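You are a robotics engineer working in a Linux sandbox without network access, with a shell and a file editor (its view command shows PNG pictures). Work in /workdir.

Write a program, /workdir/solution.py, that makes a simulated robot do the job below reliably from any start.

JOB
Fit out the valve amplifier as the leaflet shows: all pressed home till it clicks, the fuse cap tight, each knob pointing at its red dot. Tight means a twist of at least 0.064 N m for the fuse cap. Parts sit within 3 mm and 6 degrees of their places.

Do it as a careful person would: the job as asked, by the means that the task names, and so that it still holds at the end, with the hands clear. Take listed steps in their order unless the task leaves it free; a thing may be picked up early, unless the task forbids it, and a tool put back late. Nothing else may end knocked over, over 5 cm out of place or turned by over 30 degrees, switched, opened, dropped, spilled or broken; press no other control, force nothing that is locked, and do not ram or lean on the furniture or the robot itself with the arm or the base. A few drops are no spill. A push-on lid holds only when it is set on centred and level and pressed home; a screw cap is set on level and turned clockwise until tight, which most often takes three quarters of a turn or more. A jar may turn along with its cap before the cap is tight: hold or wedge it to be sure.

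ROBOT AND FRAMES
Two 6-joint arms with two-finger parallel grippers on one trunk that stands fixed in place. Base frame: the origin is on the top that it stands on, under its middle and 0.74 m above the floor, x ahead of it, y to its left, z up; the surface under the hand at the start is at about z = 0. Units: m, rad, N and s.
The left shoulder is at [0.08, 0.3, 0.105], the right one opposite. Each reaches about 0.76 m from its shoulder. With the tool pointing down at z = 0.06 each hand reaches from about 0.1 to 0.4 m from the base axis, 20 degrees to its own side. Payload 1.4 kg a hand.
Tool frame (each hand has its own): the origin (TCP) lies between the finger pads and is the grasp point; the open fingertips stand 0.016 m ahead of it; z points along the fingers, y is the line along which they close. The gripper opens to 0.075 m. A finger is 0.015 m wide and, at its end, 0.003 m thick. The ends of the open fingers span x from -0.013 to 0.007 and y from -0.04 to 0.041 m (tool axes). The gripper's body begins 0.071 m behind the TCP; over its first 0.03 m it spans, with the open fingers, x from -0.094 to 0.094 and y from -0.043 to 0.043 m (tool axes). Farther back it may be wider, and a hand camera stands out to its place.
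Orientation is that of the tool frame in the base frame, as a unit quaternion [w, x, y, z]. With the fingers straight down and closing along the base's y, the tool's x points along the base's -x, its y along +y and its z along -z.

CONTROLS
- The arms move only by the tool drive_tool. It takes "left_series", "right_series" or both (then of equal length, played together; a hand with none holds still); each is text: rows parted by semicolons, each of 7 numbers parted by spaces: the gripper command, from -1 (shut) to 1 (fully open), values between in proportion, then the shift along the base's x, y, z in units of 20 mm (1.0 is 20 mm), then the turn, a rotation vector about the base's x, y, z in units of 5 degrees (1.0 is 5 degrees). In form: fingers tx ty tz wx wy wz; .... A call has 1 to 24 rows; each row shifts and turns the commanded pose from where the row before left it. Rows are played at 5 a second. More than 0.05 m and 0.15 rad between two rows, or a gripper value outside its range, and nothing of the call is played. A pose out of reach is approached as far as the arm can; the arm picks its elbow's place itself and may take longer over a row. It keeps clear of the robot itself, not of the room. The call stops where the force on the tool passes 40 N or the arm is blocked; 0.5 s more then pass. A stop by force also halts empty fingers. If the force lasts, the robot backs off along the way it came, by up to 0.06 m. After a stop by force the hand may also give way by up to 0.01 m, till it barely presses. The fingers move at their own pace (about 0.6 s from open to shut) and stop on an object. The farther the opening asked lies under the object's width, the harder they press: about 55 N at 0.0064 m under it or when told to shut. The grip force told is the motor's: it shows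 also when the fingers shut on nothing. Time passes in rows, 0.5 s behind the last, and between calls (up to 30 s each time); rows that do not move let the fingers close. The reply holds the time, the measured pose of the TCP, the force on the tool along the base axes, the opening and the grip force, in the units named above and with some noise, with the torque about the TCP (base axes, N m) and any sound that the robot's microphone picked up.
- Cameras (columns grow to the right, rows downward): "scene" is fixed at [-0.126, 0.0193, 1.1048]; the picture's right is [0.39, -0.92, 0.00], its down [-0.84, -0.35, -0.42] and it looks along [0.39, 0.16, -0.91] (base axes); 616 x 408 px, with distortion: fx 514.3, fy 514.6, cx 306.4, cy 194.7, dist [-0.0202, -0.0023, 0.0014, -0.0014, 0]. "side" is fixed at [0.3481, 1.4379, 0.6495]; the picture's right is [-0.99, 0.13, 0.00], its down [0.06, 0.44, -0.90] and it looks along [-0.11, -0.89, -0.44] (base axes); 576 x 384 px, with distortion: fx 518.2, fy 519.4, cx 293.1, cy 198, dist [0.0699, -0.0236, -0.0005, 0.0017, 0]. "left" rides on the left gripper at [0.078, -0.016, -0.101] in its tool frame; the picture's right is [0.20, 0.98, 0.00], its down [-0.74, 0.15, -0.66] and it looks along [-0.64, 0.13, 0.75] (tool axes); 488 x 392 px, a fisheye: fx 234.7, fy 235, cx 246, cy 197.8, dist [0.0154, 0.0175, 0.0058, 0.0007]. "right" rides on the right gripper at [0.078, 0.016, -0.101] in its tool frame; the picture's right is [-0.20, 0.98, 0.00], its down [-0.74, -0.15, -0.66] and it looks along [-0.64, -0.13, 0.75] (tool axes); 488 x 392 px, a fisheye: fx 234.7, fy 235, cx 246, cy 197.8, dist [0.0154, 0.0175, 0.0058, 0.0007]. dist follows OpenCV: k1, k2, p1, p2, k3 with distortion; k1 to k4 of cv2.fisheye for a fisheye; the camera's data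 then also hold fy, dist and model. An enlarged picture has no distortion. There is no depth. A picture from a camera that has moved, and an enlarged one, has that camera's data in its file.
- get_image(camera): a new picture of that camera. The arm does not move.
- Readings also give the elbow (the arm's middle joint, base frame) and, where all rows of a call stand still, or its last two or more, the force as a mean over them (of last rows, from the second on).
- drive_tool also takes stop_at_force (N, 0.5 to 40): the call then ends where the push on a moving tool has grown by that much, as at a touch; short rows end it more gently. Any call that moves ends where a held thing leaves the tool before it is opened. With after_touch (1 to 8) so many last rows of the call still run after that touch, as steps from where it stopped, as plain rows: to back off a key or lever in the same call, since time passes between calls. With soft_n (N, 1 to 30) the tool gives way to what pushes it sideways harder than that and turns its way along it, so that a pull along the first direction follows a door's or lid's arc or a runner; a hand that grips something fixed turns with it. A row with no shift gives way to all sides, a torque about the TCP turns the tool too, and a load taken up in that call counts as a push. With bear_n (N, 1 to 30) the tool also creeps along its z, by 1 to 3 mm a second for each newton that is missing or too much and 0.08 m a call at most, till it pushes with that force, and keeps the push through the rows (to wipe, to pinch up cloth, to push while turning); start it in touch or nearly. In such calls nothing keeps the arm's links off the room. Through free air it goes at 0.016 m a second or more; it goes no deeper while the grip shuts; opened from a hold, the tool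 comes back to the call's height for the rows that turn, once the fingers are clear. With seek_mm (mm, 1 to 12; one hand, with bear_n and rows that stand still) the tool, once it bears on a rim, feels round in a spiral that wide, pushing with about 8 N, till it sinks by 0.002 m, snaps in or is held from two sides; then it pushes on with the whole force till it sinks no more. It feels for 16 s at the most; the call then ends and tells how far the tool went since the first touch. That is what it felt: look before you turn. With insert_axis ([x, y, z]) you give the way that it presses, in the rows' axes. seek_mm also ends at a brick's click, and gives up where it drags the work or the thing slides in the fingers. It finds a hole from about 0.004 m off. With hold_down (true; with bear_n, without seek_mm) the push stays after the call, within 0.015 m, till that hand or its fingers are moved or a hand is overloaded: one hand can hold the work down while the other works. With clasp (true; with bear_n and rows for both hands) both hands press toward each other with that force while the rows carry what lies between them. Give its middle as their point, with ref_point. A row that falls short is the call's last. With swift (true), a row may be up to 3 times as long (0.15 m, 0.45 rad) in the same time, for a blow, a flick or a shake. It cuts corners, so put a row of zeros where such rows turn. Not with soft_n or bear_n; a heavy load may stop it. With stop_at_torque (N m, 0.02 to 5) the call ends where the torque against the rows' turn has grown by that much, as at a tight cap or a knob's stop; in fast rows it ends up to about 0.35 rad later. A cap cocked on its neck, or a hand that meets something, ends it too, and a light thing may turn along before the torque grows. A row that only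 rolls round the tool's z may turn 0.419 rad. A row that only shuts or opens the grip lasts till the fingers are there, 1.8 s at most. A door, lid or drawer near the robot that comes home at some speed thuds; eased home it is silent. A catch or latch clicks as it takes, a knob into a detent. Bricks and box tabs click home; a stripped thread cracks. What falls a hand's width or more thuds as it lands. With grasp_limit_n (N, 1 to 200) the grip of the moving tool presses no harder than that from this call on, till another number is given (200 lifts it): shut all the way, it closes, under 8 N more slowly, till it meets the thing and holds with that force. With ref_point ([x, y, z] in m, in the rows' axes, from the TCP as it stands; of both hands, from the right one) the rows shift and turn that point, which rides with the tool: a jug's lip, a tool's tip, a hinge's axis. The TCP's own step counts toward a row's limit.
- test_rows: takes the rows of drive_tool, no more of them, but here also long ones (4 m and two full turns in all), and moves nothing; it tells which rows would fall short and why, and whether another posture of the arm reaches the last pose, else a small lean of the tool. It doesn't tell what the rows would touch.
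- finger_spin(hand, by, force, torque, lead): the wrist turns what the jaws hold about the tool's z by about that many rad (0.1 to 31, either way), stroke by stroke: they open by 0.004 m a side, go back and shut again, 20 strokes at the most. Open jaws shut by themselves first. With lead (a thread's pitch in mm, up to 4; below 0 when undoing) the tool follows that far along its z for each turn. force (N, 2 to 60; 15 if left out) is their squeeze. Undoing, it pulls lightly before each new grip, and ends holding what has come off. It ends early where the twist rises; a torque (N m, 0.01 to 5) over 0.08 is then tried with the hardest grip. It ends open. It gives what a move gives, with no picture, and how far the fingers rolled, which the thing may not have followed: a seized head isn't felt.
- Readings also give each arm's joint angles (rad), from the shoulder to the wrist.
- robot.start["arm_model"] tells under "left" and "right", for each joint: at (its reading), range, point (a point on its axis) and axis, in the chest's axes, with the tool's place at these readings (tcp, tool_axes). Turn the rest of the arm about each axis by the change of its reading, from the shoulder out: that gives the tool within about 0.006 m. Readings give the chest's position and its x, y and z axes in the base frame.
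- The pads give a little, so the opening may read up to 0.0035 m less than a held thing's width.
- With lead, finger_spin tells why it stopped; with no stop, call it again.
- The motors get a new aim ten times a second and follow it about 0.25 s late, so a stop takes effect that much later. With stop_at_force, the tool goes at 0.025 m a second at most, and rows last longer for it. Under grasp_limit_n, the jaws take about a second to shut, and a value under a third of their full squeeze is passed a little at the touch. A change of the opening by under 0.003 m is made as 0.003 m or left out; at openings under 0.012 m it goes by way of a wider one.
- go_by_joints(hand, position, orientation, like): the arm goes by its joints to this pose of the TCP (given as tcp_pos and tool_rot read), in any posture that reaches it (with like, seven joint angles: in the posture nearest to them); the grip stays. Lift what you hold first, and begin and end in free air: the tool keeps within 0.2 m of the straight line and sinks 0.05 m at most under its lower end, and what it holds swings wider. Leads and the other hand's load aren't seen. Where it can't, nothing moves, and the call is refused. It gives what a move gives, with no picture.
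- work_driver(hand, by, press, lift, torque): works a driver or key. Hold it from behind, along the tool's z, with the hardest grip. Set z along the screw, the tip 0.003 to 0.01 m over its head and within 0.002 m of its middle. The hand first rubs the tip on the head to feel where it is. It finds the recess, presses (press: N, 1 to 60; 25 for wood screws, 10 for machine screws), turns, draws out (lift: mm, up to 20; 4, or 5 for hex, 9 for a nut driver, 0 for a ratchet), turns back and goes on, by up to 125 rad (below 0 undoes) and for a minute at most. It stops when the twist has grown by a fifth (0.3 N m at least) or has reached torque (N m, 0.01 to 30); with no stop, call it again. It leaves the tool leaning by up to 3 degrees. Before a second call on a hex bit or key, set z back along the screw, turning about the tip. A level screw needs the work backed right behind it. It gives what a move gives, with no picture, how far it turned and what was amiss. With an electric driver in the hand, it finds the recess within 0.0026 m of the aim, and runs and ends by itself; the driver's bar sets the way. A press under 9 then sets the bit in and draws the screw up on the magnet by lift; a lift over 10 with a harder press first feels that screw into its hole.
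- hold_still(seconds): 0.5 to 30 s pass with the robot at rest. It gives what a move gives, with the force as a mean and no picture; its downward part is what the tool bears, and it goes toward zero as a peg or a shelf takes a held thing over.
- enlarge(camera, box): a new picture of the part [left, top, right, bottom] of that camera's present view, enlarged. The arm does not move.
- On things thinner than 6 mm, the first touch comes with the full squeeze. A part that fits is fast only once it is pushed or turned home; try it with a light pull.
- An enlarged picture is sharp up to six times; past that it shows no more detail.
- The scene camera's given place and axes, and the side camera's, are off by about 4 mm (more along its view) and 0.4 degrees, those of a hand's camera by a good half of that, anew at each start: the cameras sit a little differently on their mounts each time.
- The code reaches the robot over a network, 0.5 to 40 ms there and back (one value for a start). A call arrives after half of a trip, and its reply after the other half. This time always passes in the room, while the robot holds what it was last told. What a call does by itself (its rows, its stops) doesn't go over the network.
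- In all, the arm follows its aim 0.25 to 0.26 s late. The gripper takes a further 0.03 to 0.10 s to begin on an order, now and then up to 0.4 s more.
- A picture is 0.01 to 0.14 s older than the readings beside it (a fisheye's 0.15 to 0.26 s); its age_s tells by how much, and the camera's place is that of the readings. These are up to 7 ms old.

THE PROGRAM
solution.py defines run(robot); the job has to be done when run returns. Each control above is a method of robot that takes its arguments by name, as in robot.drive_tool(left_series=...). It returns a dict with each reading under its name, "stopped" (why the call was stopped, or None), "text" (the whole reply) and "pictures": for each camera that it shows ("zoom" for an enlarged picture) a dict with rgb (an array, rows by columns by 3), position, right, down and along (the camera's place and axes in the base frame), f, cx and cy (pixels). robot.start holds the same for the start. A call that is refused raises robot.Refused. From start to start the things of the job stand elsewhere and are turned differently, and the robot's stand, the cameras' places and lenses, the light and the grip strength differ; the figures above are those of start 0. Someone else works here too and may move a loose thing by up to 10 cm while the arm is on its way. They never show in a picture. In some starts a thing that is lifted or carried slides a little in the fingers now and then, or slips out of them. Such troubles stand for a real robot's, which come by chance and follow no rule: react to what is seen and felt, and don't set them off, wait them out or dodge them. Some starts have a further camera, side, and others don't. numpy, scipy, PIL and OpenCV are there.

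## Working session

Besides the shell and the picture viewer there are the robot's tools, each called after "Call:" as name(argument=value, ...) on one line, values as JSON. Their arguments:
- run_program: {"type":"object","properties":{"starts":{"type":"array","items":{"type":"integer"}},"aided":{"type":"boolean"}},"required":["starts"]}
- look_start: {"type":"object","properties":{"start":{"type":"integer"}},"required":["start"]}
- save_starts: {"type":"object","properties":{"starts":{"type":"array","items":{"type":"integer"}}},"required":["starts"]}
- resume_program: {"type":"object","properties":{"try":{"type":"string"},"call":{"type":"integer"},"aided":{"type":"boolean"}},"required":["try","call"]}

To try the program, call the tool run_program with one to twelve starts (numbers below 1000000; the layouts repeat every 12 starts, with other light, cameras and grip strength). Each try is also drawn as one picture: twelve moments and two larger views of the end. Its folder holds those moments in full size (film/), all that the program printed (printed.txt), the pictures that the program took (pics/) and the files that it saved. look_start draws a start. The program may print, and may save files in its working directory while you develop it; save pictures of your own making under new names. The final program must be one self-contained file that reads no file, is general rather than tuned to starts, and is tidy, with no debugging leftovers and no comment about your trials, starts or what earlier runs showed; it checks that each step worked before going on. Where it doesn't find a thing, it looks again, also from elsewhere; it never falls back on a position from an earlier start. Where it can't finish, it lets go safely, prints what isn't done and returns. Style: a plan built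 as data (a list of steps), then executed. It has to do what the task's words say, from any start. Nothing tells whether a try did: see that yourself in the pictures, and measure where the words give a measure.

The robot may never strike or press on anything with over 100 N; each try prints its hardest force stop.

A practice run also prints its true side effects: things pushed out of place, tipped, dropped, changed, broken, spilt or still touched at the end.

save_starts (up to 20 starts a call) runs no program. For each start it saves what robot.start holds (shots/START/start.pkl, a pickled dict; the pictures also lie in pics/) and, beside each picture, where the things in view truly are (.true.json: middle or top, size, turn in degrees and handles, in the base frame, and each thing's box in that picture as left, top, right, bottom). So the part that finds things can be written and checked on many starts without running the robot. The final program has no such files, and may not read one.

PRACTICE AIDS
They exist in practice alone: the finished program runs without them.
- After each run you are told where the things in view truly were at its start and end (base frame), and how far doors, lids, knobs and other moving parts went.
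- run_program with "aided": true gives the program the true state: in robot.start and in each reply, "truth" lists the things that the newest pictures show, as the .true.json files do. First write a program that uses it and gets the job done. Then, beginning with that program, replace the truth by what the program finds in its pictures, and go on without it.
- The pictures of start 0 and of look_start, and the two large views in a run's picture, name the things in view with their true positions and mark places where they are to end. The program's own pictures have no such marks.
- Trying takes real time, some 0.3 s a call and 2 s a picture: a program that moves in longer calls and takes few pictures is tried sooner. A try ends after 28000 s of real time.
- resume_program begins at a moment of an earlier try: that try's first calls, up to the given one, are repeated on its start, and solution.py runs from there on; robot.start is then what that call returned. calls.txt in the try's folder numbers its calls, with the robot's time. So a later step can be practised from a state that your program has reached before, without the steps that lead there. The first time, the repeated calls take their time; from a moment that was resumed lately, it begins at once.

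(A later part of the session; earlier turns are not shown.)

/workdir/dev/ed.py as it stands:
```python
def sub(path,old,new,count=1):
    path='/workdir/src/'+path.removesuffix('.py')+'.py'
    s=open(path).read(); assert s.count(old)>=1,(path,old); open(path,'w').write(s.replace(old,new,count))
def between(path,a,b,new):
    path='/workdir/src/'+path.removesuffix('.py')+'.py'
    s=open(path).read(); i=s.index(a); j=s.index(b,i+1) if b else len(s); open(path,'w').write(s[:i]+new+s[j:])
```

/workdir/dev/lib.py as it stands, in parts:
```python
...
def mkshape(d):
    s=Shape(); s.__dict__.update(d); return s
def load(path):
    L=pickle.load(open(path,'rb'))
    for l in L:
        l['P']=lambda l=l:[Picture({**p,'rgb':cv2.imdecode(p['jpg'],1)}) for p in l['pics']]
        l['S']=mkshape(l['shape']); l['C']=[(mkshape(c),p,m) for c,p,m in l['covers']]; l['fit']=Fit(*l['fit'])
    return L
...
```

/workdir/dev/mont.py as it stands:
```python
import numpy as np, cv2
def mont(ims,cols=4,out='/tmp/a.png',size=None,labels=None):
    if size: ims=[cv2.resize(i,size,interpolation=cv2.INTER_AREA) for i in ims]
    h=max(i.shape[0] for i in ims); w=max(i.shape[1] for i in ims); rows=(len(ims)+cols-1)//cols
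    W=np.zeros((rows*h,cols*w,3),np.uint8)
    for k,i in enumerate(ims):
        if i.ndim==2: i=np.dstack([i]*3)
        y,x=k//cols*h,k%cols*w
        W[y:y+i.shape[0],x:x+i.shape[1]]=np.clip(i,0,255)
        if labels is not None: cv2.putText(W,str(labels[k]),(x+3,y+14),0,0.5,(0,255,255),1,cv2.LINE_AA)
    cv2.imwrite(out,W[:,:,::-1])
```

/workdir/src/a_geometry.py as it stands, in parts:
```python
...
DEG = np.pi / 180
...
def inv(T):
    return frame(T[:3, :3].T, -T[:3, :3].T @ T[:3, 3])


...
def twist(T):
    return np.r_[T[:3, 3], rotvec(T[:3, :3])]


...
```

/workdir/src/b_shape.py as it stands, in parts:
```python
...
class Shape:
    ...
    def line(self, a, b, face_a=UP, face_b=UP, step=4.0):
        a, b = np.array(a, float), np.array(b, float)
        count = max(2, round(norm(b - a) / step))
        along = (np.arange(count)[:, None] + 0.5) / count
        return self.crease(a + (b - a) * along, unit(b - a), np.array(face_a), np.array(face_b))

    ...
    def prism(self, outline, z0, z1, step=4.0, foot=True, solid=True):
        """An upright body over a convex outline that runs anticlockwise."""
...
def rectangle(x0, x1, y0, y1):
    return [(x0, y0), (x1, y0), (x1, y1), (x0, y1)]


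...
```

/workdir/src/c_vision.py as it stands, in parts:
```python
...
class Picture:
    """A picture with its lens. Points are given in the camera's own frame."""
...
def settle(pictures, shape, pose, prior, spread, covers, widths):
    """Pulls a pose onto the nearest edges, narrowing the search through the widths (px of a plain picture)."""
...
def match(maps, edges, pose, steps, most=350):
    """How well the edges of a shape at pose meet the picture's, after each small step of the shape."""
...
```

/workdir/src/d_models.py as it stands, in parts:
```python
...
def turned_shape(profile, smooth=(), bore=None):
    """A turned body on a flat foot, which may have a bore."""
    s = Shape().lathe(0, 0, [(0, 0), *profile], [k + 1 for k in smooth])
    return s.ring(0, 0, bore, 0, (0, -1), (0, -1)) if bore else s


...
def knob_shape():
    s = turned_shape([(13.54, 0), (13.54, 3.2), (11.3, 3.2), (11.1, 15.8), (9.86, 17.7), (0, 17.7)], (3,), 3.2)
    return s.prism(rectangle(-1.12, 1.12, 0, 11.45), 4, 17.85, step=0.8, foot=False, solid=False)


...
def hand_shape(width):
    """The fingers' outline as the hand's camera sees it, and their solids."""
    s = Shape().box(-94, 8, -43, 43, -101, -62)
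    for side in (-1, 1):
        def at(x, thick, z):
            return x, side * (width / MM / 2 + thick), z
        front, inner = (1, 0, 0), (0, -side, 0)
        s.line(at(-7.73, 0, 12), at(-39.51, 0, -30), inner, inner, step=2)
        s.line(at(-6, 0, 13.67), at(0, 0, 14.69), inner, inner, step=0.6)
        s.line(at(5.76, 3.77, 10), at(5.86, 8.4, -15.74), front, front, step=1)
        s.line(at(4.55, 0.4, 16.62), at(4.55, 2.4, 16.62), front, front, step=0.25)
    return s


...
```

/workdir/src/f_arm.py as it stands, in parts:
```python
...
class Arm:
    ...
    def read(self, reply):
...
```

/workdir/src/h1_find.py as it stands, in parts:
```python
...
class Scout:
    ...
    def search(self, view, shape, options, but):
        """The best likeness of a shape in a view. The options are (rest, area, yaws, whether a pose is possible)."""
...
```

```bash
cd /workdir; awk '/^carry_out\(middle knob/,0' runs/030_start115/printed.txt | grep -E "watch\(|push|inspect|gauge\(|fit#.*(watch|gauge)|see_loose" | cut -c1-230 | head -80
```

```text
   see_loose(right, knob) -> [ 221.5 -255.8   29. ] tilt 0 TRUE off [-0.5 -2.2  0.1] tilt 0 tips [ 224.7 -262.4  111.6]
   see_loose(right, knob) -> [ 221.5 -255.9   29. ] tilt 0 TRUE off [-0.5 -2.1  0.1] tilt 0 tips [ 225.2 -263.4   55.5]
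   see_loose(right, knob) -> [ 221.5 -255.9   29. ] tilt 0 TRUE off [-0.5 -2.1  0.1] tilt 0 tips [ 225.2 -262.9   43.4]
   see_loose(right, knob) -> [ 221.5 -255.9   29. ] tilt 0 TRUE off [-0.5 -2.1  0.1] tilt 0 tips [ 225.3 -262.6   28.3]
       fit#320 watch knob @1401 share 0.51 n 302 step [-0.1  0.2  0.1] [0.5 0.3 0.3]
       fit#321 watch knob @1401 share 0.51 n 302 step [-0.1  0.2  0.1] [0.5 0.3 0.3]
   watch([right knob cost 1.5 lean 30 play 14 on chassis]) -> [ 0.   0.2 87.6] tilt [ 0.2 -0.5] yaw -0.1 inhand [-0.1  0.2  0.1] [0.5 0.3 0.3] w 21.3 TRUE [ 0.2 -0.1] z 87 tilt 1 yaw 5
       fit#323 watch knob @1405 share 0.50 n 298 step [0.  0.1 0.1] [ 0.3 -0.3  1.9]
       fit#324 watch knob @1405 share 0.50 n 298 step [0.  0.1 0.1] [ 0.3 -0.3  2. ]
   watch([right knob cost 1.6 lean 30 play 14 on chassis]) -> [ 0.2  0.4 23.2] tilt [-0.2 -0. ] yaw 1.8 inhand [ 0.1 -0.1  0.1] [-0.2 -0.6  1.9] w 21.3 TRUE [ 0.2 -0.1] z 23 tilt 0 yaw 5
       fit#326 watch knob @1409 share 0.50 n 298 step [-0.   0.1 -0. ] [ 0.2  0.1 -0. ]
       fit#327 watch knob @1409 share 0.50 n 298 step [-0.   0.1 -0. ] [ 0.2  0.1 -0. ]
   watch([right knob cost 1.6 lean 30 play 14 on chassis]) -> [ 0.4 -0.4 16.7] tilt [ 0.1 -0. ] yaw 0.2 inhand [ 0.1 -0.1  0.1] [-0.1 -0.6  1.9] w 21.3 TRUE [-0.6 -1.2] z 16 tilt 0 yaw 4
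     push 2 @1411 [-1.1 -2.2 11.5] tilt [ 0.4 -0.2] yaw -0.2 F [0.53, 0.39, 1.56]
     push 2 @1412 [-1.2 -2.1 11.3] tilt [ 0.3 -0.2] yaw -0.2 F [0.44, 0.12, 3.41]
     push 2.5 @1413 [-1.2 -2.1 11.1] tilt [ 0.5 -0.1] yaw -0.2 F [0.22, -0.46, 2.91]
     push 2 stir 3 @1414 [-0.1 -0.1  5.3] tilt [ 0.9 -0.2] yaw -0.0 F [0.99, 0.81, -0.01]
     push 2 @1415 [-0.  -0.   1.4] tilt [ 0.8 -0.2] yaw -0.1 F [0.43, 0.51, 0.59]
     push 2 @1416 [0.3 0.2 0.9] tilt [0.6 0. ] yaw -0.2 F [0.27, -0.1, 2.47]
     push 2.5 @1417 [0.2 0.3 0.5] tilt [0.3 0.1] yaw -0.1 F [-0.6, -0.61, 1.86]
       fit#329 watch knob @1420 share 0.52 n 300 step [-0.1  0.1 -0. ] [ 0.2  0.1 -0.5]
       fit#330 watch knob @1420 share 0.52 n 300 step [-0.1  0.1 -0. ] [ 0.2  0.1 -0.5]
   watch([right knob cost 1.6 lean 30 play 14 on chassis]) -> [0.1 0.5 1. ] tilt [0.2 0. ] yaw -0.5 inhand [ 0.1 -0.1  0.1] [-0.1 -0.6  1.5] w 21.3 TRUE [ 0.2 -0.1] z 0 tilt 1 yaw 3
     push 2 @1421 [0.2 0.5 1.1] tilt [ 0.3 -0. ] yaw -0.5 F [-0.62, -1.19, 1.38]
       fit#332 watch knob @1424 share 0.51 n 300 step [-0.   0.1 -0. ] [ 0.2  0.1 -0.1]
       fit#333 watch knob @1424 share 0.51 n 300 step [-0.   0.1 -0. ] [ 0.2  0.1 -0.1]
   watch([right knob cost 1.6 lean 30 play 14 on chassis]) -> [0.1 0.6 1. ] tilt [ 0.3 -0. ] yaw -0.6 inhand [ 0.1 -0.1  0.1] [-0.1 -0.6  1.3] w 21.3 TRUE [ 0.2 -0.1] z 0 tilt 1 yaw 3
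     push 2 @1425 [0.1 0.6 1. ] tilt [ 0.3 -0. ] yaw -0.6 F [-0.4, -0.87, 1.25]
     push 4 @1426 [0.3 0.1 0.6] tilt [0.5 0.1] yaw -0.3 F [0.04, 0.49, 4.79]
     push 6 @1427 [-0.1  0.3  0.3] tilt [0.4 0.1] yaw -0.2 F [-0.58, -0.94, 5.35]
     push 8 @1428 [-0.  -0.  -0.1] tilt [0.6 0. ] yaw -0.4 F [-0.1, 0.11, 7.64]
     push 10 @1429 [-0.3 -0.2 -0.5] tilt [0.5 0. ] yaw -0.3 F [0.68, -0.32, 9.91]
     push 12 @1430 [ 0.2 -0.8 -1. ] tilt [0.6 0.1] yaw -0.3 F [-0.01, -0.14, 12.32]
     push 14 @1431 [-0.1 -1.  -2.4] tilt [0.7 0. ] yaw -0.4 F [0.0, -0.32, 14.04]
     push 7 @1432 [-0.7 -0.1 -1.1] tilt [ 0.4 -0.2] yaw -0.4 F [-0.6, -0.65, 6.61]
       fit#335 gauge knob @1440 share 0.66 n 368 step [ 0.2  0.  -0. ] [-0.  -0.1  2.3]
    gauge(right, knob) -> 1 [ 0.2  0.  -0. ] [-0.  -0.1  2.3]
   inspect([right knob cost 1.6 lean 30 play 14 on chassis]) ->  TRUE [ 0.2 -0.1] z -1 tilt 0 yaw 4
   see_loose(right, knob) -> [ 218.4 -198.1   29. ] tilt 0 TRUE off [-0.4 -1.9  0.1] tilt 0 tips [ 221.6 -200.9  110.8]
   see_loose(left, knob) -> [ 218.4 -198.    29. ] tilt 0 TRUE off [-0.4 -2.   0.1] tilt 0 tips [ 220.3 -218.7   51.6]
   see_loose(left, knob) -> [ 218.3 -198.1   29. ] tilt 0 TRUE off [-0.3 -1.9  0.1] tilt 0 tips [ 220.7 -198.5   48.6]
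   see_loose(left, knob) -> [ 218.3 -198.1   29. ] tilt 0 TRUE off [-0.3 -1.9  0.1] tilt 0 tips [ 221.4 -198.8   42. ]
   see_loose(right, knob) -> [ 218.6 -198.3   29. ] tilt 0 TRUE off [-0.6 -1.7  0.1] tilt 0 tips [ 218.  -198.7  111. ]
   see_loose(right, knob) -> [ 218.7 -198.1   29. ] tilt 0 TRUE off [-0.7 -1.9  0.1] tilt 0 tips [ 218.5 -197.9   54.7]
   see_loose(right, knob) -> [ 218.8 -198.2   29. ] tilt 0 TRUE off [-0.8 -1.8  0.1] tilt 0 tips [ 218.6 -198.2   41.7]
   see_loose(right, knob) -> [ 218.8 -198.1   29. ] tilt 0 TRUE off [-0.8 -1.9  0.1] tilt 0 tips [ 218.4 -198.2   27.1]
       fit#353 watch knob @1518 share 0.59 n 280 step [-0.  -0.1 -0.3] [-0.5  0.6 -1.4]
       fit#354 watch knob @1518 share 0.59 n 280 step [-0.  -0.1 -0.4] [-0.5  0.6 -1.4]
   watch([right knob cost 7.3 lean 0 play 14 on parts board]) -> [ 0.7  1.2 76.1] tilt [ 0.2 -0. ] yaw -1.5 inhand [-0.  -0.1 -0.3] [-0.5  0.6 -1.4] w 22.1
       fit#356 watch knob @1522 share 0.59 n 276 step [-0.  -0.1  0.1] [0.  0.2 0. ]
       fit#357 watch knob @1522 share 0.58 n 276 step [-0.  -0.1  0.1] [0.  0.2 0. ]
   watch([right knob cost 7.2 lean 1 play 14 on parts board]) -> [ 0.4 -0.7 16. ] tilt [ 0.3 -0. ] yaw 0.1 inhand [-0.  -0.1  0.1] [-0.1 -0.   0. ] w 22.1
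       fit#359 watch knob @1529 share 0.59 n 278 step [ 0.1 -0.  -0. ] [ 0.1  0.1 -0. ]
       fit#360 watch knob @1529 share 0.59 n 278 step [ 0.1 -0.  -0. ] [ 0.1  0.1 -0. ]
   watch([right knob cost 7.2 lean 1 play 14 on parts board]) -> [ 0.2 -0.1  4.2] tilt [-0.2  0. ] yaw -0.1 inhand [-0.  -0.1  0.1] [-0.1 -0.1  0. ] w 22.1
     push 2 @1533 [ 0.8 -0.2  0.8] tilt [-0.2  0. ] yaw 0.1 F [-0.94, -0.05, 0.2]
     push 2 @1534 [ 1.3 -0.5 -0.1] tilt [-0.1 -0. ] yaw -0.1 F [0.08, -0.24, 1.78]
     push 2 @1535 [ 1.4 -0.3 -0.1] tilt [-0.3 -0.1] yaw -0.1 F [0.73, -0.12, 2.28]
     push 2.5 @1536 [ 1.4 -0.3 -0.1] tilt [-0.3 -0.1] yaw -0.0 F [0.69, -0.02, 2.48]
   see_loose(right, knob) -> [ 286.9 -311.    29. ] tilt 0 TRUE off [-0.9 -2.   0.1] tilt 0 tips [ 291.4 -316.6  114.8]
   see_loose(right, knob) -> [ 286.9 -310.9   29. ] tilt 0 TRUE off [-0.9 -2.1  0.1] tilt 0 tips [ 292.8 -316.7   57.1]
   see_loose(right, knob) -> [ 286.9 -310.9   29. ] tilt 0 TRUE off [-0.9 -2.1  0.1] tilt 0 tips [ 290.3 -318.    43.9]
   see_loose(right, knob) -> [ 287.  -310.8   29. ] tilt 0 TRUE off [-1.  -2.2  0.1] tilt 0 tips [ 291.  -316.9   29.9]
       fit#370 watch knob @1575 share 0.52 n 302 step [-0.6 -0.3  0. ] [-0.   0.4  1.5]
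       fit#371 watch knob @1575 share 0.52 n 302 step [-0.6 -0.3  0. ] [-0.   0.4  1.5]
   watch([right knob cost 1.7 lean 30 play 14 on chassis]) -> [ 2.1 -2.4 53. ] tilt [ 0.7 -0.3] yaw 1.0 inhand [-0.6 -0.3  0. ] [-0.   0.4  1.5] w 21.3 TRUE [-2.2 -3.1] z 52 tilt 1 yaw 5
       fit#373 watch knob @1579 share 0.50 n 302 step [ 0.2  0.  -0.2] [-0.   0.   0.1]
       fit#374 watch knob @1579 share 0.50 n 302 step [ 0.3  0.1 -0.2] [-0.   0.   0.1]
   watch([right knob cost 1.8 lean 30 play 14 on chassis]) -> [-1.4  0.6 24.8] tilt [-0.   0.2] yaw 0.4 inhand [ 0.3 -0.  -0.2] [-0.2 -0.1  0.1] w 21.3 TRUE [-0.1  1.4] z 24 tilt 0 yaw 5
       fit#376 watch knob @1587 share 0.49 n 302 step [ 0. -0.  0.] [ 0.1 -0.1  0.4]
       fit#377 watch knob @1587 share 0.49 n 302 step [ 0. -0.  0.] [ 0.1 -0.1  0.4]
   watch([right knob cost 1.8 lean 30 play 14 on chassis]) -> [-0.8  1.1 16.5] tilt [-0.1  0.2] yaw 0.6 inhand [ 0.3  0.  -0.1] [-0.1 -0.2  0.5] w 21.3 TRUE [0.1 0.4] z 16 tilt 0 yaw 4
     push 2 @1590 [-1.2 -2.6 11.3] tilt [ 0.8 -0.2] yaw -0.0 F [-0.43, -0.83, 0.54]
     push 2 @1591 [-1.3 -2.1 11.2] tilt [ 0.8 -0.2] yaw -0.0 F [-0.77, -0.6, 1.76]
     push 2.5 @1592 [-1.1 -2.3 11.1] tilt [ 0.7 -0. ] yaw -0.1 F [-0.98, -0.87, 2.17]
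     push 2 stir 3 @1593 [-0.2  0.2  3.4] tilt [ 1.3 -0.6] yaw -0.2 F [-0.19, -0.15, -0.32]
     push 2 @1594 [0.2 0.4 0.7] tilt [ 0.8 -0.5] yaw -0.2 F [0.35, 1.47, 2.09]
     push 2 @1595 [0.4 0.3 0.5] tilt [ 0.5 -0.4] yaw -0.2 F [0.44, 1.0, 2.8]
     push 2.5 @1596 [0.2 0.5 0.4] tilt [ 0.2 -0.2] yaw -0.2 F [1.27, 1.18, 3.42]
       fit#379 watch knob @1599 share 0.51 n 302 step [-0. -0.  0.] [ 0.1  0.  -0.1]
```

```bash
cd /workdir/dev; cat vw.py; python vw.py ../runs/030_start115 326 335 376 356
```

```text
import sys; sys.path.insert(0,'/workdir/dev')
from lib import *
L=load(sys.argv[1]+'/log.pkl')
ims=[]
for i in map(int,sys.argv[2:]):
    l=L[i]; p=l['P']()[0]
    ims.append(draw(p,[(l['S'],l['fit'].pose,l['C'])],1.3))
h=max(i.shape[0] for i in ims)
cv2.imwrite('/tmp/a.png',np.hstack([np.pad(i,((0,h-i.shape[0]),(0,0),(0,0))) for i in ims])[...,::-1])
```

View /tmp/a.png

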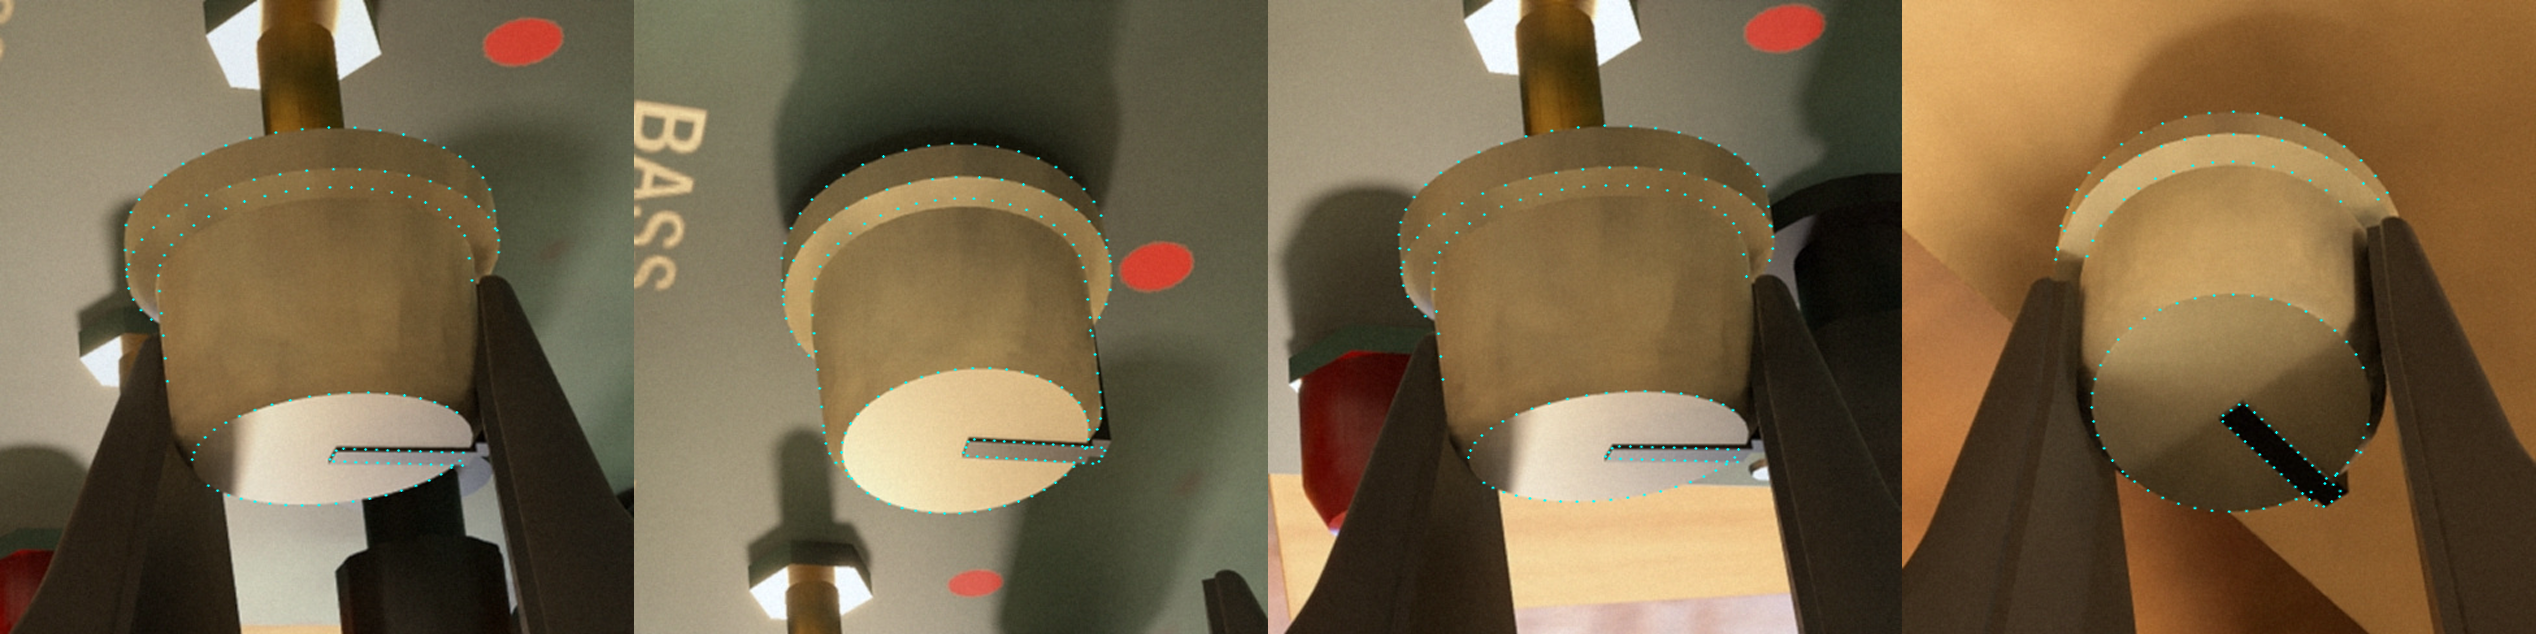

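```bash
cd /workdir/dev; cat lib.py | head -40; sed -n 1,100p ../src/b_shape.py; nproc
```

```text
import os; os.environ["OMP_NUM_THREADS"]=os.environ["OPENBLAS_NUM_THREADS"]="1"
import glob,pickle,sys,time
for f in sorted(glob.glob('/workdir/src/[a-y]*.py')): exec(compile(open(f).read(),f,'exec'))
from mont import mont
np.set_printoptions(precision=4,suppress=True,linewidth=170)
def draw(pic,items,scale=1,gain=1.0):
    im=cv2.resize(np.clip(pic.rgb*float(gain),0,255).astype(np.uint8),None,fx=scale,fy=scale,interpolation=cv2.INTER_CUBIC)
    for k,(shape,pose,covers) in enumerate(items):
        e=visible_edges(pic,shape,pose,covers)
        for u,v in (e.pixels+0.5)*scale-0.5: cv2.circle(im,(int(u*8),int(v*8)),6,[(0,255,255),(255,0,255),(255,255,0),(0,255,0)][k%4],-1,cv2.LINE_AA,3)
    return im
def mkshape(d):
    s=Shape(); s.__dict__.update(d); return s
def load(path):
    L=pickle.load(open(path,'rb'))
    for l in L:
        l['P']=lambda l=l:[Picture({**p,'rgb':cv2.imdecode(p['jpg'],1)}) for p in l['pics']]
        l['S']=mkshape(l['shape']); l['C']=[(mkshape(c),p,m) for c,p,m in l['covers']]; l['fit']=Fit(*l['fit'])
    return L
def tw(T): d=twist(T); return f'{(d[:3]/MM).round(1)} {(d[3:]/DEG).round(1)}'
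def data(path):
    D=pickle.load(open(path,'rb'))
    for d in D: d['P']=lambda d=d:Picture({**d['pic'],'rgb':cv2.imdecode(d['pic']['jpg'],1)})
    return D
cv2.setNumThreads(1)
LAY={0:((.293,.282,-83),(.245,.55,-90),(.286,-.048,-59),(.137,.647,35),(.556,.133,-84)),1:((.251,.059,0),(.245,.35,-90),(.29,-.169,-71),(.116,.435,-5),(.56,-.07,-86)),
2:((.302,.084,-99),(.245,.35,-90),(.241,-.215,-96),None,(.554,-.063,-96)),3:((.269,.071,82),(.25,.347,-96),(.245,-.25,-104),(.17,.448,-20),(.557,-.059,-90)),
4:((.277,.288,-83),(.195,.55,-90),(.271,-.025,-90),(.06,.631,170),(.527,.141,-92)),5:((.252,.278,-90),(.245,.55,-90),(.256,-.03,-85),(.107,.595,-10),(.534,.087,-92)),
6:((.245,.277,-80),(.245,.55,-90),(.243,-.035,-93),(.118,.65,146),(.533,.176,-103)),7:((.24,.085,79),(.245,.35,-90),(.283,-.254,-87),(.161,.449,162),(.53,-.107,-97)),
8:((.247,.021,-166),(.259,.349,-87),(.324,-.249,-88),None,(.551,-.039,-89)),9:((.291,-.221,-74),(.245,.05,-90),(.267,-.551,-110),(.125,.148,47),(.566,-.413,-95)),
10:((.286,.32,85),(.251,.598,-89),(.313,-.003,-88),(.11,.678,99),(.548,.144,-84)),11:((.248,.069,3),(.245,.35,-90),(.25,-.173,-61),(.123,.43,41),(.562,-.068,-86))}
class Fake:
    def __init__(s): s.start=pickle.load(open('/workdir/shots/0/start.pkl','rb'))
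def fake_job(k):
    job=Fitter(Fake()); L=LAY[k]
    for a in job.arms: a.q=np.array([2.2*a.sign,-0.05,1.25,1.45,0,0])
    for body,p in zip((CHASSIS,BLOCK,BOARD,None,LEAFLET),L):
        if body: job.bench.add(body,np.r_[p[:2],p[2]*DEG],(MM,MM,DEG))
    if not job.bench.parts:
        for kd,body,*p in STOCK: job.bench.parts.append(Part(kd,body,shift(*np.array(p)*MM)))
# ---------------------------------------------------------------- shapes

# A crease shows where so many of its two faces are turned to the eye.
CONVEX, CONCAVE, SMOOTH = (False, True, True), (False, False, True), (False, True, False)


class Shape:
    """A rigid thing: the edges that it shows and the solids that hide others. Built in mm."""

    def __init__(self):
        self.creases = np.zeros((0, 4, 3))
        self.shows = np.zeros((0, 3), bool)
        self.walls = np.zeros((0, 6))
        self.tubes = np.zeros((0, 6))
        self.hulls = []

    def crease(self, points, tangents, face_a, face_b, shows=CONVEX):
        new = np.stack(np.broadcast_arrays(points * MM, tangents, face_a, face_b), 1)
        self.creases = np.concatenate([self.creases, new])
        self.shows = np.r_[self.shows, np.tile(shows, (len(new), 1))]
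        return self

    def ring(self, x, y, r, z, face_a=(0, 1), face_b=(0, 1), shows=CONVEX):
        """A level circle between two faces, whose normals are given as (outward, upward)."""
        count = 24 if r < 6.1 else 48
        a = (np.arange(count) + 0.5) * 2 * np.pi / count
        out = np.c_[np.cos(a), np.sin(a), 0 * a]
        return self.crease(out * r + (x, y, z), np.cross(UP, out), out * face_a[0] + UP * face_a[1],
                           out * face_b[0] + UP * face_b[1], shows)

    def line(self, a, b, face_a=UP, face_b=UP, step=4.0):
        a, b = np.array(a, float), np.array(b, float)
        count = max(2, round(norm(b - a) / step))
        along = (np.arange(count)[:, None] + 0.5) / count
        return self.crease(a + (b - a) * along, unit(b - a), np.array(face_a), np.array(face_b))

    def lathe(self, x, y, profile, smooth=(), solid=True):
        """A turned body. The profile (r, z) runs up the outside, over the top and down any bore."""
        profile = np.array(profile, float)
        steps = unit(np.diff(profile, axis=0))
        faces = np.c_[steps[:, 1], -steps[:, 0]]
        for k, (r, z) in enumerate(profile):
            a, b = faces[max(k - 1, 0)], faces[min(k, len(faces) - 1)]
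            bend = a[0] * b[1] - a[1] * b[0]
            if r > 0 and (k not in smooth or bend > 0):
                self.ring(x, y, r, z, a, b, SMOOTH if k in smooth else CONVEX if bend >= 0 else CONCAVE)
        bores = [(min(p[1], q[1]), p[0]) for p, q in zip(profile, profile[1:]) if q[1] < p[1]]
        bore = max([r for _, r in bores], default=-1)
        for p, q, face in zip(profile, profile[1:], faces):
            if q[1] > p[1]:
                count = max(1, round(norm(q - p) / 1.7))
                at = p + (q - p) * (np.arange(count)[:, None] + 0.5) / count
                new = np.c_[np.tile((x, y), (count, 1)) * MM, at * MM, np.tile(face, (count, 1))]
                self.walls = np.r_[self.walls, new]
                slices = np.linspace(p, q, int(abs(q[0] - p[0]) / 1.3) + 2) if solid else []
                for a, b in zip(slices, slices[1:]):
                    self.tubes = np.r_[self.tubes, np.array([[x, y, a[1], b[1], bore, min(a[0], b[0])]]) * MM]
        return self

    def hull(self, corners):
        self.hulls.append(np.unique(ConvexHull(np.array(corners) * MM).equations.round(9), axis=0))
        return self

    def box(self, x0, x1, y0, y1, z0, z1):
        return self.hull(list(itertools.product((x0, x1), (y0, y1), (z0, z1))))

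    def post(self, x, y, r, z0, z1):
        self.tubes = np.r_[self.tubes, np.array([[x, y, z0, z1, -1, r]]) * MM]
        return self

    def prism(self, outline, z0, z1, step=4.0, foot=True, solid=True):
        """An upright body over a convex outline that runs anticlockwise."""
        outline = np.array(outline, float)
        sides = np.cross(unit(np.c_[np.roll(outline, -1, 0) - outline, np.zeros(len(outline))]), UP)
        for k, (a, b) in enumerate(zip(outline, np.roll(outline, -1, 0))):
            self.line((*a, z1), (*b, z1), UP, sides[k], step=step)
            if foot:
                self.line((*a, z0), (*b, z0), sides[k], sides[k], step=step)
                self.line((*a, z0), (*a, z1), sides[k - 1], sides[k], step=step)
        return self.hull([(*p, z) for p in outline for z in (z0, z1)]) if solid else self

    def add(self, other, pose):
        """Takes in another shape that stands upright at pose."""
        creases = other.creases @ pose[:3, :3].T
        creases[:, 0] += pose[:3, 3]
        walls, tubes = other.walls.copy(), other.tubes.copy()
        for rows, levels in ((walls, slice(3, 4)), (tubes, slice(2, 4))):
            rows[:, :2] = rows[:, :2] @ pose[:2, :2].T + pose[:2, 3]
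            rows[:, levels] += pose[2, 3]
        self.creases, self.shows = np.concatenate([self.creases, creases]), np.r_[self.shows, other.shows]
        self.walls, self.tubes = np.r_[self.walls, walls], np.r_[self.tubes, tubes]
        self.hulls += [planes @ inv(pose) for planes in other.hulls]
        return self

    def gaps(self, points):
        """About how far each point lies outside each of the solids."""
        x, y, z0, z1, _, r = self.tubes.T[:, :, None]
        beside = np.hypot(points[:, 0] - x, points[:, 1] - y) - r
        beyond = np.maximum(z0 - points[:, 2], points[:, 2] - z1)
        gaps = [(planes[:, :3] @ points.T + planes[:, 3:]).max(0) for planes in self.hulls]
2
```

```bash
cd /workdir/dev; cat > kn0.py <<'E'
# collects knob fits with true yaw errors
from lib import *
import re
D=[]
for d in sorted(glob.glob('../runs/029_start*')+glob.glob('../runs/030_start*')):
    T=open(d+'/printed.txt').read().split('\n'); L=None; n=0
    for i,l in enumerate(T):
        m=re.match(r'   watch\(\[(\w+) knob cost \S+ lean (\d+).*yaw (\S+) inhand.*TRUE.*yaw (-?\d+)',l)
        g=re.match(r'   inspect\(\[(\w+) knob cost \S+ lean (\d+).*TRUE.*yaw (-?\d+)',l)
        if not (m or g): continue
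        if L is None: L=pickle.load(open(d+'/log.pkl','rb'))
        k=int(re.search(r'fit#(\d+)',T[i-2])[1]); f=L[k]
        if m: err=float(m[3])-float(m[4])
        else: err=twist(inv(f['prior'])@f['fit'][0])[5]/DEG-float(g[3])
        n+=1
        if g or n%2: D.append(dict(run=d[8:],k=k,who=f['who'],lean=int((m or g)[2]),err=err,pics=f['pics'],prior=f['prior'],spread=f['spread'],pose=f['fit'][0],covers=f['covers']))
pickle.dump(D,open('/tmp/knobs.pkl','wb')); print(len(D))
for who in ('watch','gauge'):
    for lo,hi in ((0,5),(5,15),(15,25),(25,40)):
        e=np.array([d['err'] for d in D if d['who']==who and lo<=d['lean']<hi]); print(who,lo,len(e),e.mean().round(2),e.std().round(2),abs(e).max().round(1))
E
time python kn0.py
```

```text
252
watch 0 100 -0.08 0.49 1.3
watch 5 49 -0.18 0.92 1.9
watch 15 8 -0.02 0.7 1.1
watch 25 29 -2.49 2.13 5.1
gauge 0 36 0.53 0.77 1.8
gauge 5 18 0.48 0.52 1.7
gauge 15 2 0.56 0.28 0.8
gauge 25 10 -1.26 0.73 2.2
real	0m3.327s
user	0m1.580s
sys	0m0.624s
```

```bash
cd /workdir/dev; cat > kn1.py <<'E'
from lib import *
D=pickle.load(open('/tmp/knobs.pkl','rb'))
D=[d for i,d in enumerate(D) if d['lean']>=15 or i%4==0]
for d in D:
    d['P']=[Picture({**p,'rgb':cv2.imdecode(p['jpg'],1)}) for p in d['pics']]; d['C']=[(mkshape(c),p,m) for c,p,m in d['covers']]
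def model(w=1.12,y0=0,y1=11.45,top=17.85,foot=False,step=0.8):
    s = turned_shape([(13.54, 0), (13.54, 3.2), (11.3, 3.2), (11.1, 15.8), (9.86, 17.7), (0, 17.7)], (3,), 3.2)
    s.prism(rectangle(-w, w, y0, y1), 4, top, step=step, foot=False, solid=False)
    if foot:
        for k in (-1,1): s.line((k*w,y0,17.7),(k*w,9.8,17.7),(k,0,0),(k,0,0),step=step)
    return s
def ev(**k):
    s=model(**k); E=[];S=[]
    for d in D:
        f=settle(d['P'][:1],s,d['pose'],d['prior'],d['spread'],d['C'],(1.6,1.0,0.8))
        f=settle(d['P'],s,f.pose,d['prior'],d['spread'],d['C'],(1.0,0.7,0.5,0.5))
        E.append(d['err']+twist(inv(d['pose'])@f.pose)[5]/DEG); S.append(f.share)
    E=np.array(E); hi=np.array([d['lean']>=15 for d in D])
    print(k,'share %.4f'%np.mean(S),'| low rms %.2f max %.1f'%(np.sqrt((E[~hi]**2).mean()),abs(E[~hi]).max()),'| high mean %.2f rms %.2f max %.1f'%(E[hi].mean(),np.sqrt((E[hi]**2).mean()),abs(E[hi]).max()),flush=True)
    return E
if __name__=='__main__':
    ev()
    for top in (17.85,18.0,18.15,18.3):
        for foot in (False,True): ev(top=top,foot=foot)
E
time python kn1.py
```

```text
{} share 0.5771 | low rms 0.76 max 1.9 | high mean -1.74 rms 2.62 max 5.2
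{'top': 17.85, 'foot': False} share 0.5771 | low rms 0.76 max 1.9 | high mean -1.74 rms 2.62 max 5.2
{'top': 17.85, 'foot': True} share 0.5907 | low rms 0.74 max 2.5 | high mean -1.63 rms 2.42 max 5.2
{'top': 18.0, 'foot': False} share 0.5802 | low rms 1.00 max 2.5 | high mean -0.72 rms 1.30 max 3.0
{'top': 18.0, 'foot': True} share 0.5939 | low rms 0.69 max 1.9 | high mean -0.61 rms 1.05 max 2.5
{'top': 18.15, 'foot': False} share 0.5752 | low rms 1.64 max 3.1 | high mean 0.20 rms 1.47 max 4.6
{'top': 18.15, 'foot': True} share 0.5822 | low rms 0.99 max 2.4 | high mean 0.08 rms 0.73 max 2.8
{'top': 18.3, 'foot': False} share 0.5633 | low rms 2.37 max 3.7 | high mean 1.12 rms 2.90 max 6.1
{'top': 18.3, 'foot': True} share 0.5573 | low rms 1.68 max 3.9 | high mean 0.77 rms 1.81 max 4.0
real	0m28.501s
user	0m27.667s
sys	0m0.597s
```

```bash
cd /workdir/dev; cat > kn2.py <<'E'
from kn1 import *
for top in (18.0,18.05,18.1):
    for w in (1.05,1.12,1.2): ev(top=top,foot=True,w=w)
for y0 in (-0.15,0.15): ev(top=18.05,foot=True,y0=y0)
for y1 in (11.2,11.7): ev(top=18.05,foot=True,y1=y1)
ev(top=18.05,foot=True,step=0.5)
E
time python kn2.py
```

```text
{'top': 18.0, 'foot': True, 'w': 1.05} share 0.5911 | low rms 0.76 max 2.1 | high mean -0.60 rms 1.08 max 2.5
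{'top': 18.0, 'foot': True, 'w': 1.12} share 0.5939 | low rms 0.69 max 1.9 | high mean -0.61 rms 1.05 max 2.5
{'top': 18.0, 'foot': True, 'w': 1.2} share 0.5820 | low rms 0.71 max 2.0 | high mean -0.63 rms 1.07 max 2.5
{'top': 18.05, 'foot': True, 'w': 1.05} share 0.5910 | low rms 0.84 max 2.2 | high mean -0.31 rms 0.78 max 2.4
{'top': 18.05, 'foot': True, 'w': 1.12} share 0.5919 | low rms 0.75 max 2.0 | high mean -0.35 rms 0.78 max 2.0
{'top': 18.05, 'foot': True, 'w': 1.2} share 0.5781 | low rms 0.78 max 2.0 | high mean -0.39 rms 0.81 max 2.0
{'top': 18.1, 'foot': True, 'w': 1.05} share 0.5890 | low rms 0.93 max 2.4 | high mean -0.08 rms 0.67 max 2.6
{'top': 18.1, 'foot': True, 'w': 1.12} share 0.5882 | low rms 0.86 max 2.2 | high mean -0.13 rms 0.67 max 2.4
{'top': 18.1, 'foot': True, 'w': 1.2} share 0.5724 | low rms 0.90 max 2.2 | high mean -0.17 rms 0.71 max 2.4
{'top': 18.05, 'foot': True, 'y0': -0.15} share 0.5893 | low rms 0.73 max 2.0 | high mean -0.36 rms 0.80 max 2.0
{'top': 18.05, 'foot': True, 'y0': 0.15} share 0.5896 | low rms 0.79 max 2.1 | high mean -0.36 rms 0.77 max 2.0
{'top': 18.05, 'foot': True, 'y1': 11.2} share 0.5931 | low rms 0.74 max 2.0 | high mean -0.38 rms 0.79 max 2.0
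{'top': 18.05, 'foot': True, 'y1': 11.7} share 0.5907 | low rms 0.94 max 3.6 | high mean -0.34 rms 0.78 max 2.0
{'top': 18.05, 'foot': True, 'step': 0.5} share 0.6082 | low rms 0.74 max 2.1 | high mean -0.34 rms 0.72 max 1.9
real	0m39.813s
user	0m39.111s
sys	0m0.566s
```

```bash
cd /workdir; cat > dev/e41.py <<'E'
from ed import *
sub('d_models','''    return s.prism(rectangle(-1.12, 1.12, 0, 11.45), 4, 17.85, step=0.8, foot=False, solid=False)''',
'''    for side in (-1, 1):
        s.line((1.1 * side, 0, 17.7), (1.1 * side, 9.8, 17.7), (side, 0, 0), (side, 0, 0), step=0.7)
    return s.prism(rectangle(-1.1, 1.1, 0, 11.3), 4, 18.05, step=0.7, foot=False, solid=False)''')
E
(cd dev; python e41.py); grep -n -B12 -A14 "the fuse cap is not where" runs/030_start120/printed.txt | cut -c1-200; echo; grep -n -B8 -A14 "the knob is not where" runs/030_start122/printed.txt | cut -c1-200
```

```text
595-    gauge(left, fuse) -> 1 [0.3 0.3 0.3] [ 0.4 -1.6 -0. ]
596-   inspect([left fuse cost 1.7 lean 1 play 14 on chassis]) ->  TRUE [-0.7 -0.2] z -0 tilt 0 yaw -46
597-carry_out(fuse cap) @841 t 1010 cpu 178
598-    choose() -> [left fuse cap cost 2.8 lean 10 play 14 on chassis]
599- take([left fuse cap cost 2.8 lean 10 play 14 on chassis]) @844 t 1020 cpu 179
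600-       fit#229 sight parts board @850 share 0.71 n 1036 step [-0.2 -1.4  1.2] [-0.5  0.3 -0.1]
601-       fit#230 sight fuse cap 8 @850 share 0.72 n 200 step [-0.1 -0.1  0.1] [ 0. -0. -0.]
602-   see_loose(left, fuse cap) -> [315.8 -98.1  32.6] tilt 0 TRUE off [0.2 1.1 0.4] tilt 0 tips [ 338.4 -128.7  124. ]
603-    choose() -> [left fuse cap cost 3.0 lean 30 play 14 on chassis]
604-       fit#231 sight parts board @854 share 0.72 n 468 step [ 0.1 -0.3 -0.3] [-0.  -0.2 -0.1]
605-       fit#232 sight fuse cap 8 @854 share 0.04 n 164 step [0.2 0.  0. ] [ 0.  0. -0.]
606-    lose(fuse cap) @854 t 1040 cpu 180
607:fuse cap: the fuse cap is not where it was
608- back_off() @854 t 1040 cpu 180
609- look_over(parts board) @858 t 1047 cpu 180
610-    vantage([ 0.29 -0.05  0.02]) -> right
611-       fit#233 sight parts board @865 share 0.61 n 1027 step [-0.7 -0.6 -0.2] [-0.3  0.1  0.2]
612-       fit#234 gauge pilot lens @866 share 0.80 n 76 step [ 0.3 -0.   0. ] [-0.3 -0.1 -0. ]
613-    gauge(right, pilot lens) -> 1 [ 0.3 -0.   0. ] [-0.3 -0.1 -0. ]
614-       fit#235 gauge knob @867 share 0.80 n 179 step [ 0.1  0.  -0. ] [-0.3  0.1 -0.6]
615-    gauge(right, knob) -> 1 [ 0.1  0.  -0. ] [-0.3  0.1 -0.6]
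616-       fit#236 gauge knob @868 share 0.79 n 180 step [ 0.3 -0.  -0. ] [-0.1 -0.1 -0.1]
617-    gauge(right, knob) -> 1 [ 0.3 -0.  -0. ] [-0.1 -0.1 -0.1]
618-       fit#237 gauge knob @869 share 0.74 n 187 step [ 0.2 -0.2  0.3] [-0.  -0.1 -0.3]
619-    gauge(right, knob) -> 1 [ 0.2 -0.2  0.3] [-0.  -0.1 -0.3]
620- hunt(fuse cap) @869 t 1067 cpu 182
621-    vantage([ 0.32 -0.1   0.03]) -> right

845- take([right knob cost 10.3 lean 30 play 14 on parts board]) @1477 t 1680 cpu 140
846-       fit#328 sight parts board @1481 share 0.73 n 271 step [ 0.1 -2.2  1.5] [-0.5  0.2  0. ]
847-       fit#329 sight knob 12 @1481 share 0.58 n 386 step [-0.1  0.   0.3] [-0.1 -0.1  0.1]
848-   see_loose(right, knob) -> [ 170.6 -265.2   29. ] tilt 0 TRUE off [ 2.4 -1.8  0.1] tilt 0 tips [ 187.  -263.5   93.3]
849-    choose() -> [right knob cost 10.9 lean 30 play 14 on parts board]
850-       fit#330 sight parts board @1486 share 0.84 n 161 step [-0.1  0.1  0.4] [-0.   0.1 -0. ]
851-       fit#331 sight knob 12 @1486 share 0.01 n 374 step [ 0.2 -0.1 -0. ] [ 0.   0.  -0.1]
852-    lose(knob) @1486 t 1697 cpu 142
853:right knob: the knob is not where it was
854- back_off() @1486 t 1697 cpu 142
855- look_over(parts board) @1490 t 1702 cpu 142
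856-    vantage([ 0.24 -0.21  0.02]) -> right
857-       fit#332 sight parts board @1494 share 0.87 n 232 step [0.7 1.5 0.3] [ 0.3 -0.2 -0.1]
858- hunt(knob) @1494 t 1710 cpu 142
859-    vantage([ 0.17 -0.27  0.03]) -> right
860-       fit#333 sight parts board @1500 share 0.89 n 210 step [-2.8 -1.   2. ] [-0.4  0.6  0.1]
861-    vantage([ 0.17 -0.27  0.03]) -> right
862-       fit#334 sight parts board @1504 share 0.75 n 300 step [ 0.5 -0.  -0.1] [-0.1 -0.4  0. ]
863-    vantage([ 0.17 -0.27  0.03]) -> right
864-       fit#335 sight parts board @1508 share 0.73 n 288 step [ 1.1  0.3 -0.2] [ 0.1  0.  -0.2]
865-    examine(knob, [ 0.17 -0.27  0.03]) -> score 0.21 at [ 226. -258.   20.] axis [-0.01 -0.    1.  ]
866- hunt(knob) -> [ 225.7 -257.8   29. ] tilt 0 TRUE off [ 2.3 -1.2  0.1] tilt 0
867-    choose() -> [right knob cost 4.0 lean 0 play 14 on chassis]
```

```bash
cd /workdir; grep -n -B26 -A3 "fuse does not go down" runs/030_start122/printed.txt | cut -c1-210; echo; grep -n -B12 -A12 "knob can't be set" runs/030_start123/printed.txt | grep -v "fit#" | cut -c1-200
```

```text
483-   see_loose(right, fuse) -> [ 238. -214.   24.] tilt 0 TRUE off [ 3. -1.  0.] tilt 0 tips [ 237.7 -213.8   30.1]
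484- fit(fuse, fuse) @666 t 760 cpu 93
485-    choose() -> [right fuse cost 1.5 lean 0 play 14 on chassis]
486-       fit#189 sight chassis @671 share 0.71 n 1037 step [-3.   1.   0.3] [ 0.   0.5 -0. ]
487-       fit#190 watch fuse @671 share 0.62 n 110 step [-0.2  0.8  0.4] [ 0.8  0.3 -0. ]
488-       fit#191 watch fuse @671 share 0.55 n 122 step [-0.6  1.4 -0.1] [ 7.   3.8 -0. ]
489-   watch([right fuse cost 1.5 lean 0 play 14 on chassis]) -> [15.2 25.9 99.8] tilt [ 6.6 -1.6] yaw 134.8 inhand [-0.2  0.8  0.4] [ 0.8  0.3 -0. ] w 4.8
490-    choose() -> [right fuse cost 1.6 lean 1 play 14 on chassis]
491-       fit#192 sight chassis @675 share 0.70 n 917 step [ 0.2  0.5 -0.1] [-0.   0.2 -0. ]
492-       fit#193 watch fuse @675 share 0.62 n 110 step [ 0.2 -0.   0.1] [-0.4 -0.4 -0. ]
493-       fit#194 watch fuse @675 share 0.55 n 122 step [-0.1  0.7 -0.7] [ 5.2  2.7 -0. ]
494-   watch([right fuse cost 1.6 lean 1 play 14 on chassis]) -> [-0.6  0.8 32.1] tilt [-0.3 -0.6] yaw 134.7 inhand [ 0.  -0.1  0.1] [-0.5 -0.3 -0. ] w 4.8 TRUE [-0.8 -0.6] z 31 tilt 1 yaw 135
495-       fit#195 sight chassis @682 share 0.71 n 851 step [0.  0.5 0.6] [-0.1  0.2  0. ]
496-       fit#196 watch fuse @682 share 0.61 n 128 step [ 1.  -2.6 -1.7] [-1.6 -0.7  0. ]
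497-       fit#197 watch fuse @682 share 0.63 n 128 step [ 0.6 -1.5 -3.5] [0.  0.1 0. ]
498-   watch([right fuse cost 1.6 lean 1 play 14 on chassis]) -> [ 1.6 -1.6 20.9] tilt [-0.9 -1.6] yaw 134.8 inhand [ 0.9 -2.9 -1.6] [-2.2 -0.9  0. ] w 4.8 TRUE [ 0.2 -0.5] z 22 tilt 0 yaw 135
499-     push 2 @685 [-0.9 -1.7 18.1] tilt [-0.5  0.3] yaw 135.3 F [0.08, 0.56, -0.02]
500-     push 2 @686 [ 0.1 -0.  16.7] tilt [-0.3  0.2] yaw 135.3 F [-0.09, -0.22, 0.25]
501-     push 2 @687 [ 0.2  0.  16.6] tilt [-0.2  0.2] yaw 135.3 F [0.28, 0.84, 3.06]
502-     push 2.5 @688 [ 0.4 -0.  16.5] tilt [-0.3  0.2] yaw 135.3 F [-0.16, 0.05, 2.26]
503-     push 4 @689 [ 0.1 -0.  16.3] tilt [-0.2  0.2] yaw 135.3 F [-0.02, -0.18, 3.49]
504-     push 4 stir 3 @690 [ 0.1 -0.  16.2] tilt [-0.2  0.2] yaw 135.3 F [-0.26, -0.41, 3.12]
505-     push 4 stir 3 @691 [-0.2  0.3 16.2] tilt [-0.2  0.1] yaw 135.4 F [0.16, -0.08, 3.59]
506-     push 7 @692 [-0.5  0.4 15.5] tilt [-0.2  0.2] yaw 135.3 F [-0.17, -0.09, 6.56]
507-     push 10 @693 [-0.2 -0.1 15.1] tilt [-0.2  0.2] yaw 135.3 F [-0.11, 0.12, 9.47]
508-     push 5 @694 [ 0.4 -0.1 15.9] tilt [-0.1  0.1] yaw 135.1 F [0.27, 0.45, 5.05]
509:fuse: the fuse does not go down
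510- back_off() @694 t 797 cpu 95
511- fit(fuse, fuse) @697 t 802 cpu 95
512-    choose() -> [right fuse cost 1.6 lean 1 play 14 on chassis]

806-    choose() -> [right knob cost 7.7 lean 0 play 14 on chassis]
809-   see_loose(right, knob) -> [ 197.8 -178.7   29. ] tilt 0 TRUE off [ 1.2 -0.3  0.1] tilt 0 tips [ 197.9 -178.6   55.5]
812-   see_loose(right, knob) -> [ 197.8 -178.7   29. ] tilt 0 TRUE off [ 1.2 -0.3  0.1] tilt 0 tips [ 197.8 -179.2   41.5]
815-   see_loose(right, knob) -> [ 197.9 -178.7   29. ] tilt 0 TRUE off [ 1.1 -0.3  0.1] tilt 0 tips [ 197.9 -178.6   27.8]
816- fit(knob, left knob) @1463 t 1745 cpu 242
817-    choose() -> 
818:left knob: the knob can't be set down as it is held
819- back_off() @1463 t 1745 cpu 242
820- fit(knob, left knob) @1466 t 1751 cpu 242
821-    choose() -> 
822:left knob: the knob can't be set down as it is held
823- back_off() @1466 t 1751 cpu 242
824-   !1469 drive_tool ['right hand out of reach, approached as far as the arm can: row 3 (row 3: joint 4 at its end (1 is at the shoulder); short by 0.004 m and 0.0 rad)']
825- put_down(knob) @1469 t 1754 cpu 242
826-    choose() -> [right knob cost 5.4 lean 0 play 14 on parts board]
830-   watch([right knob cost 5.4 lean 0 play 14 on parts board]) -> [ 1.2  0.6 76.6] tilt [ 0.1 -0.5] yaw 1.4 inhand [-0.1 -0.2 -0.6] [ 0.7 -0.4  1.4] w 22.0
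831-    choose() -> [right knob cost 5.2 lean 0 play 14 on parts board]
```

```bash
cd /workdir/dev; python vw.py ../runs/030_start122 193 196
```

```text
(no output)
```

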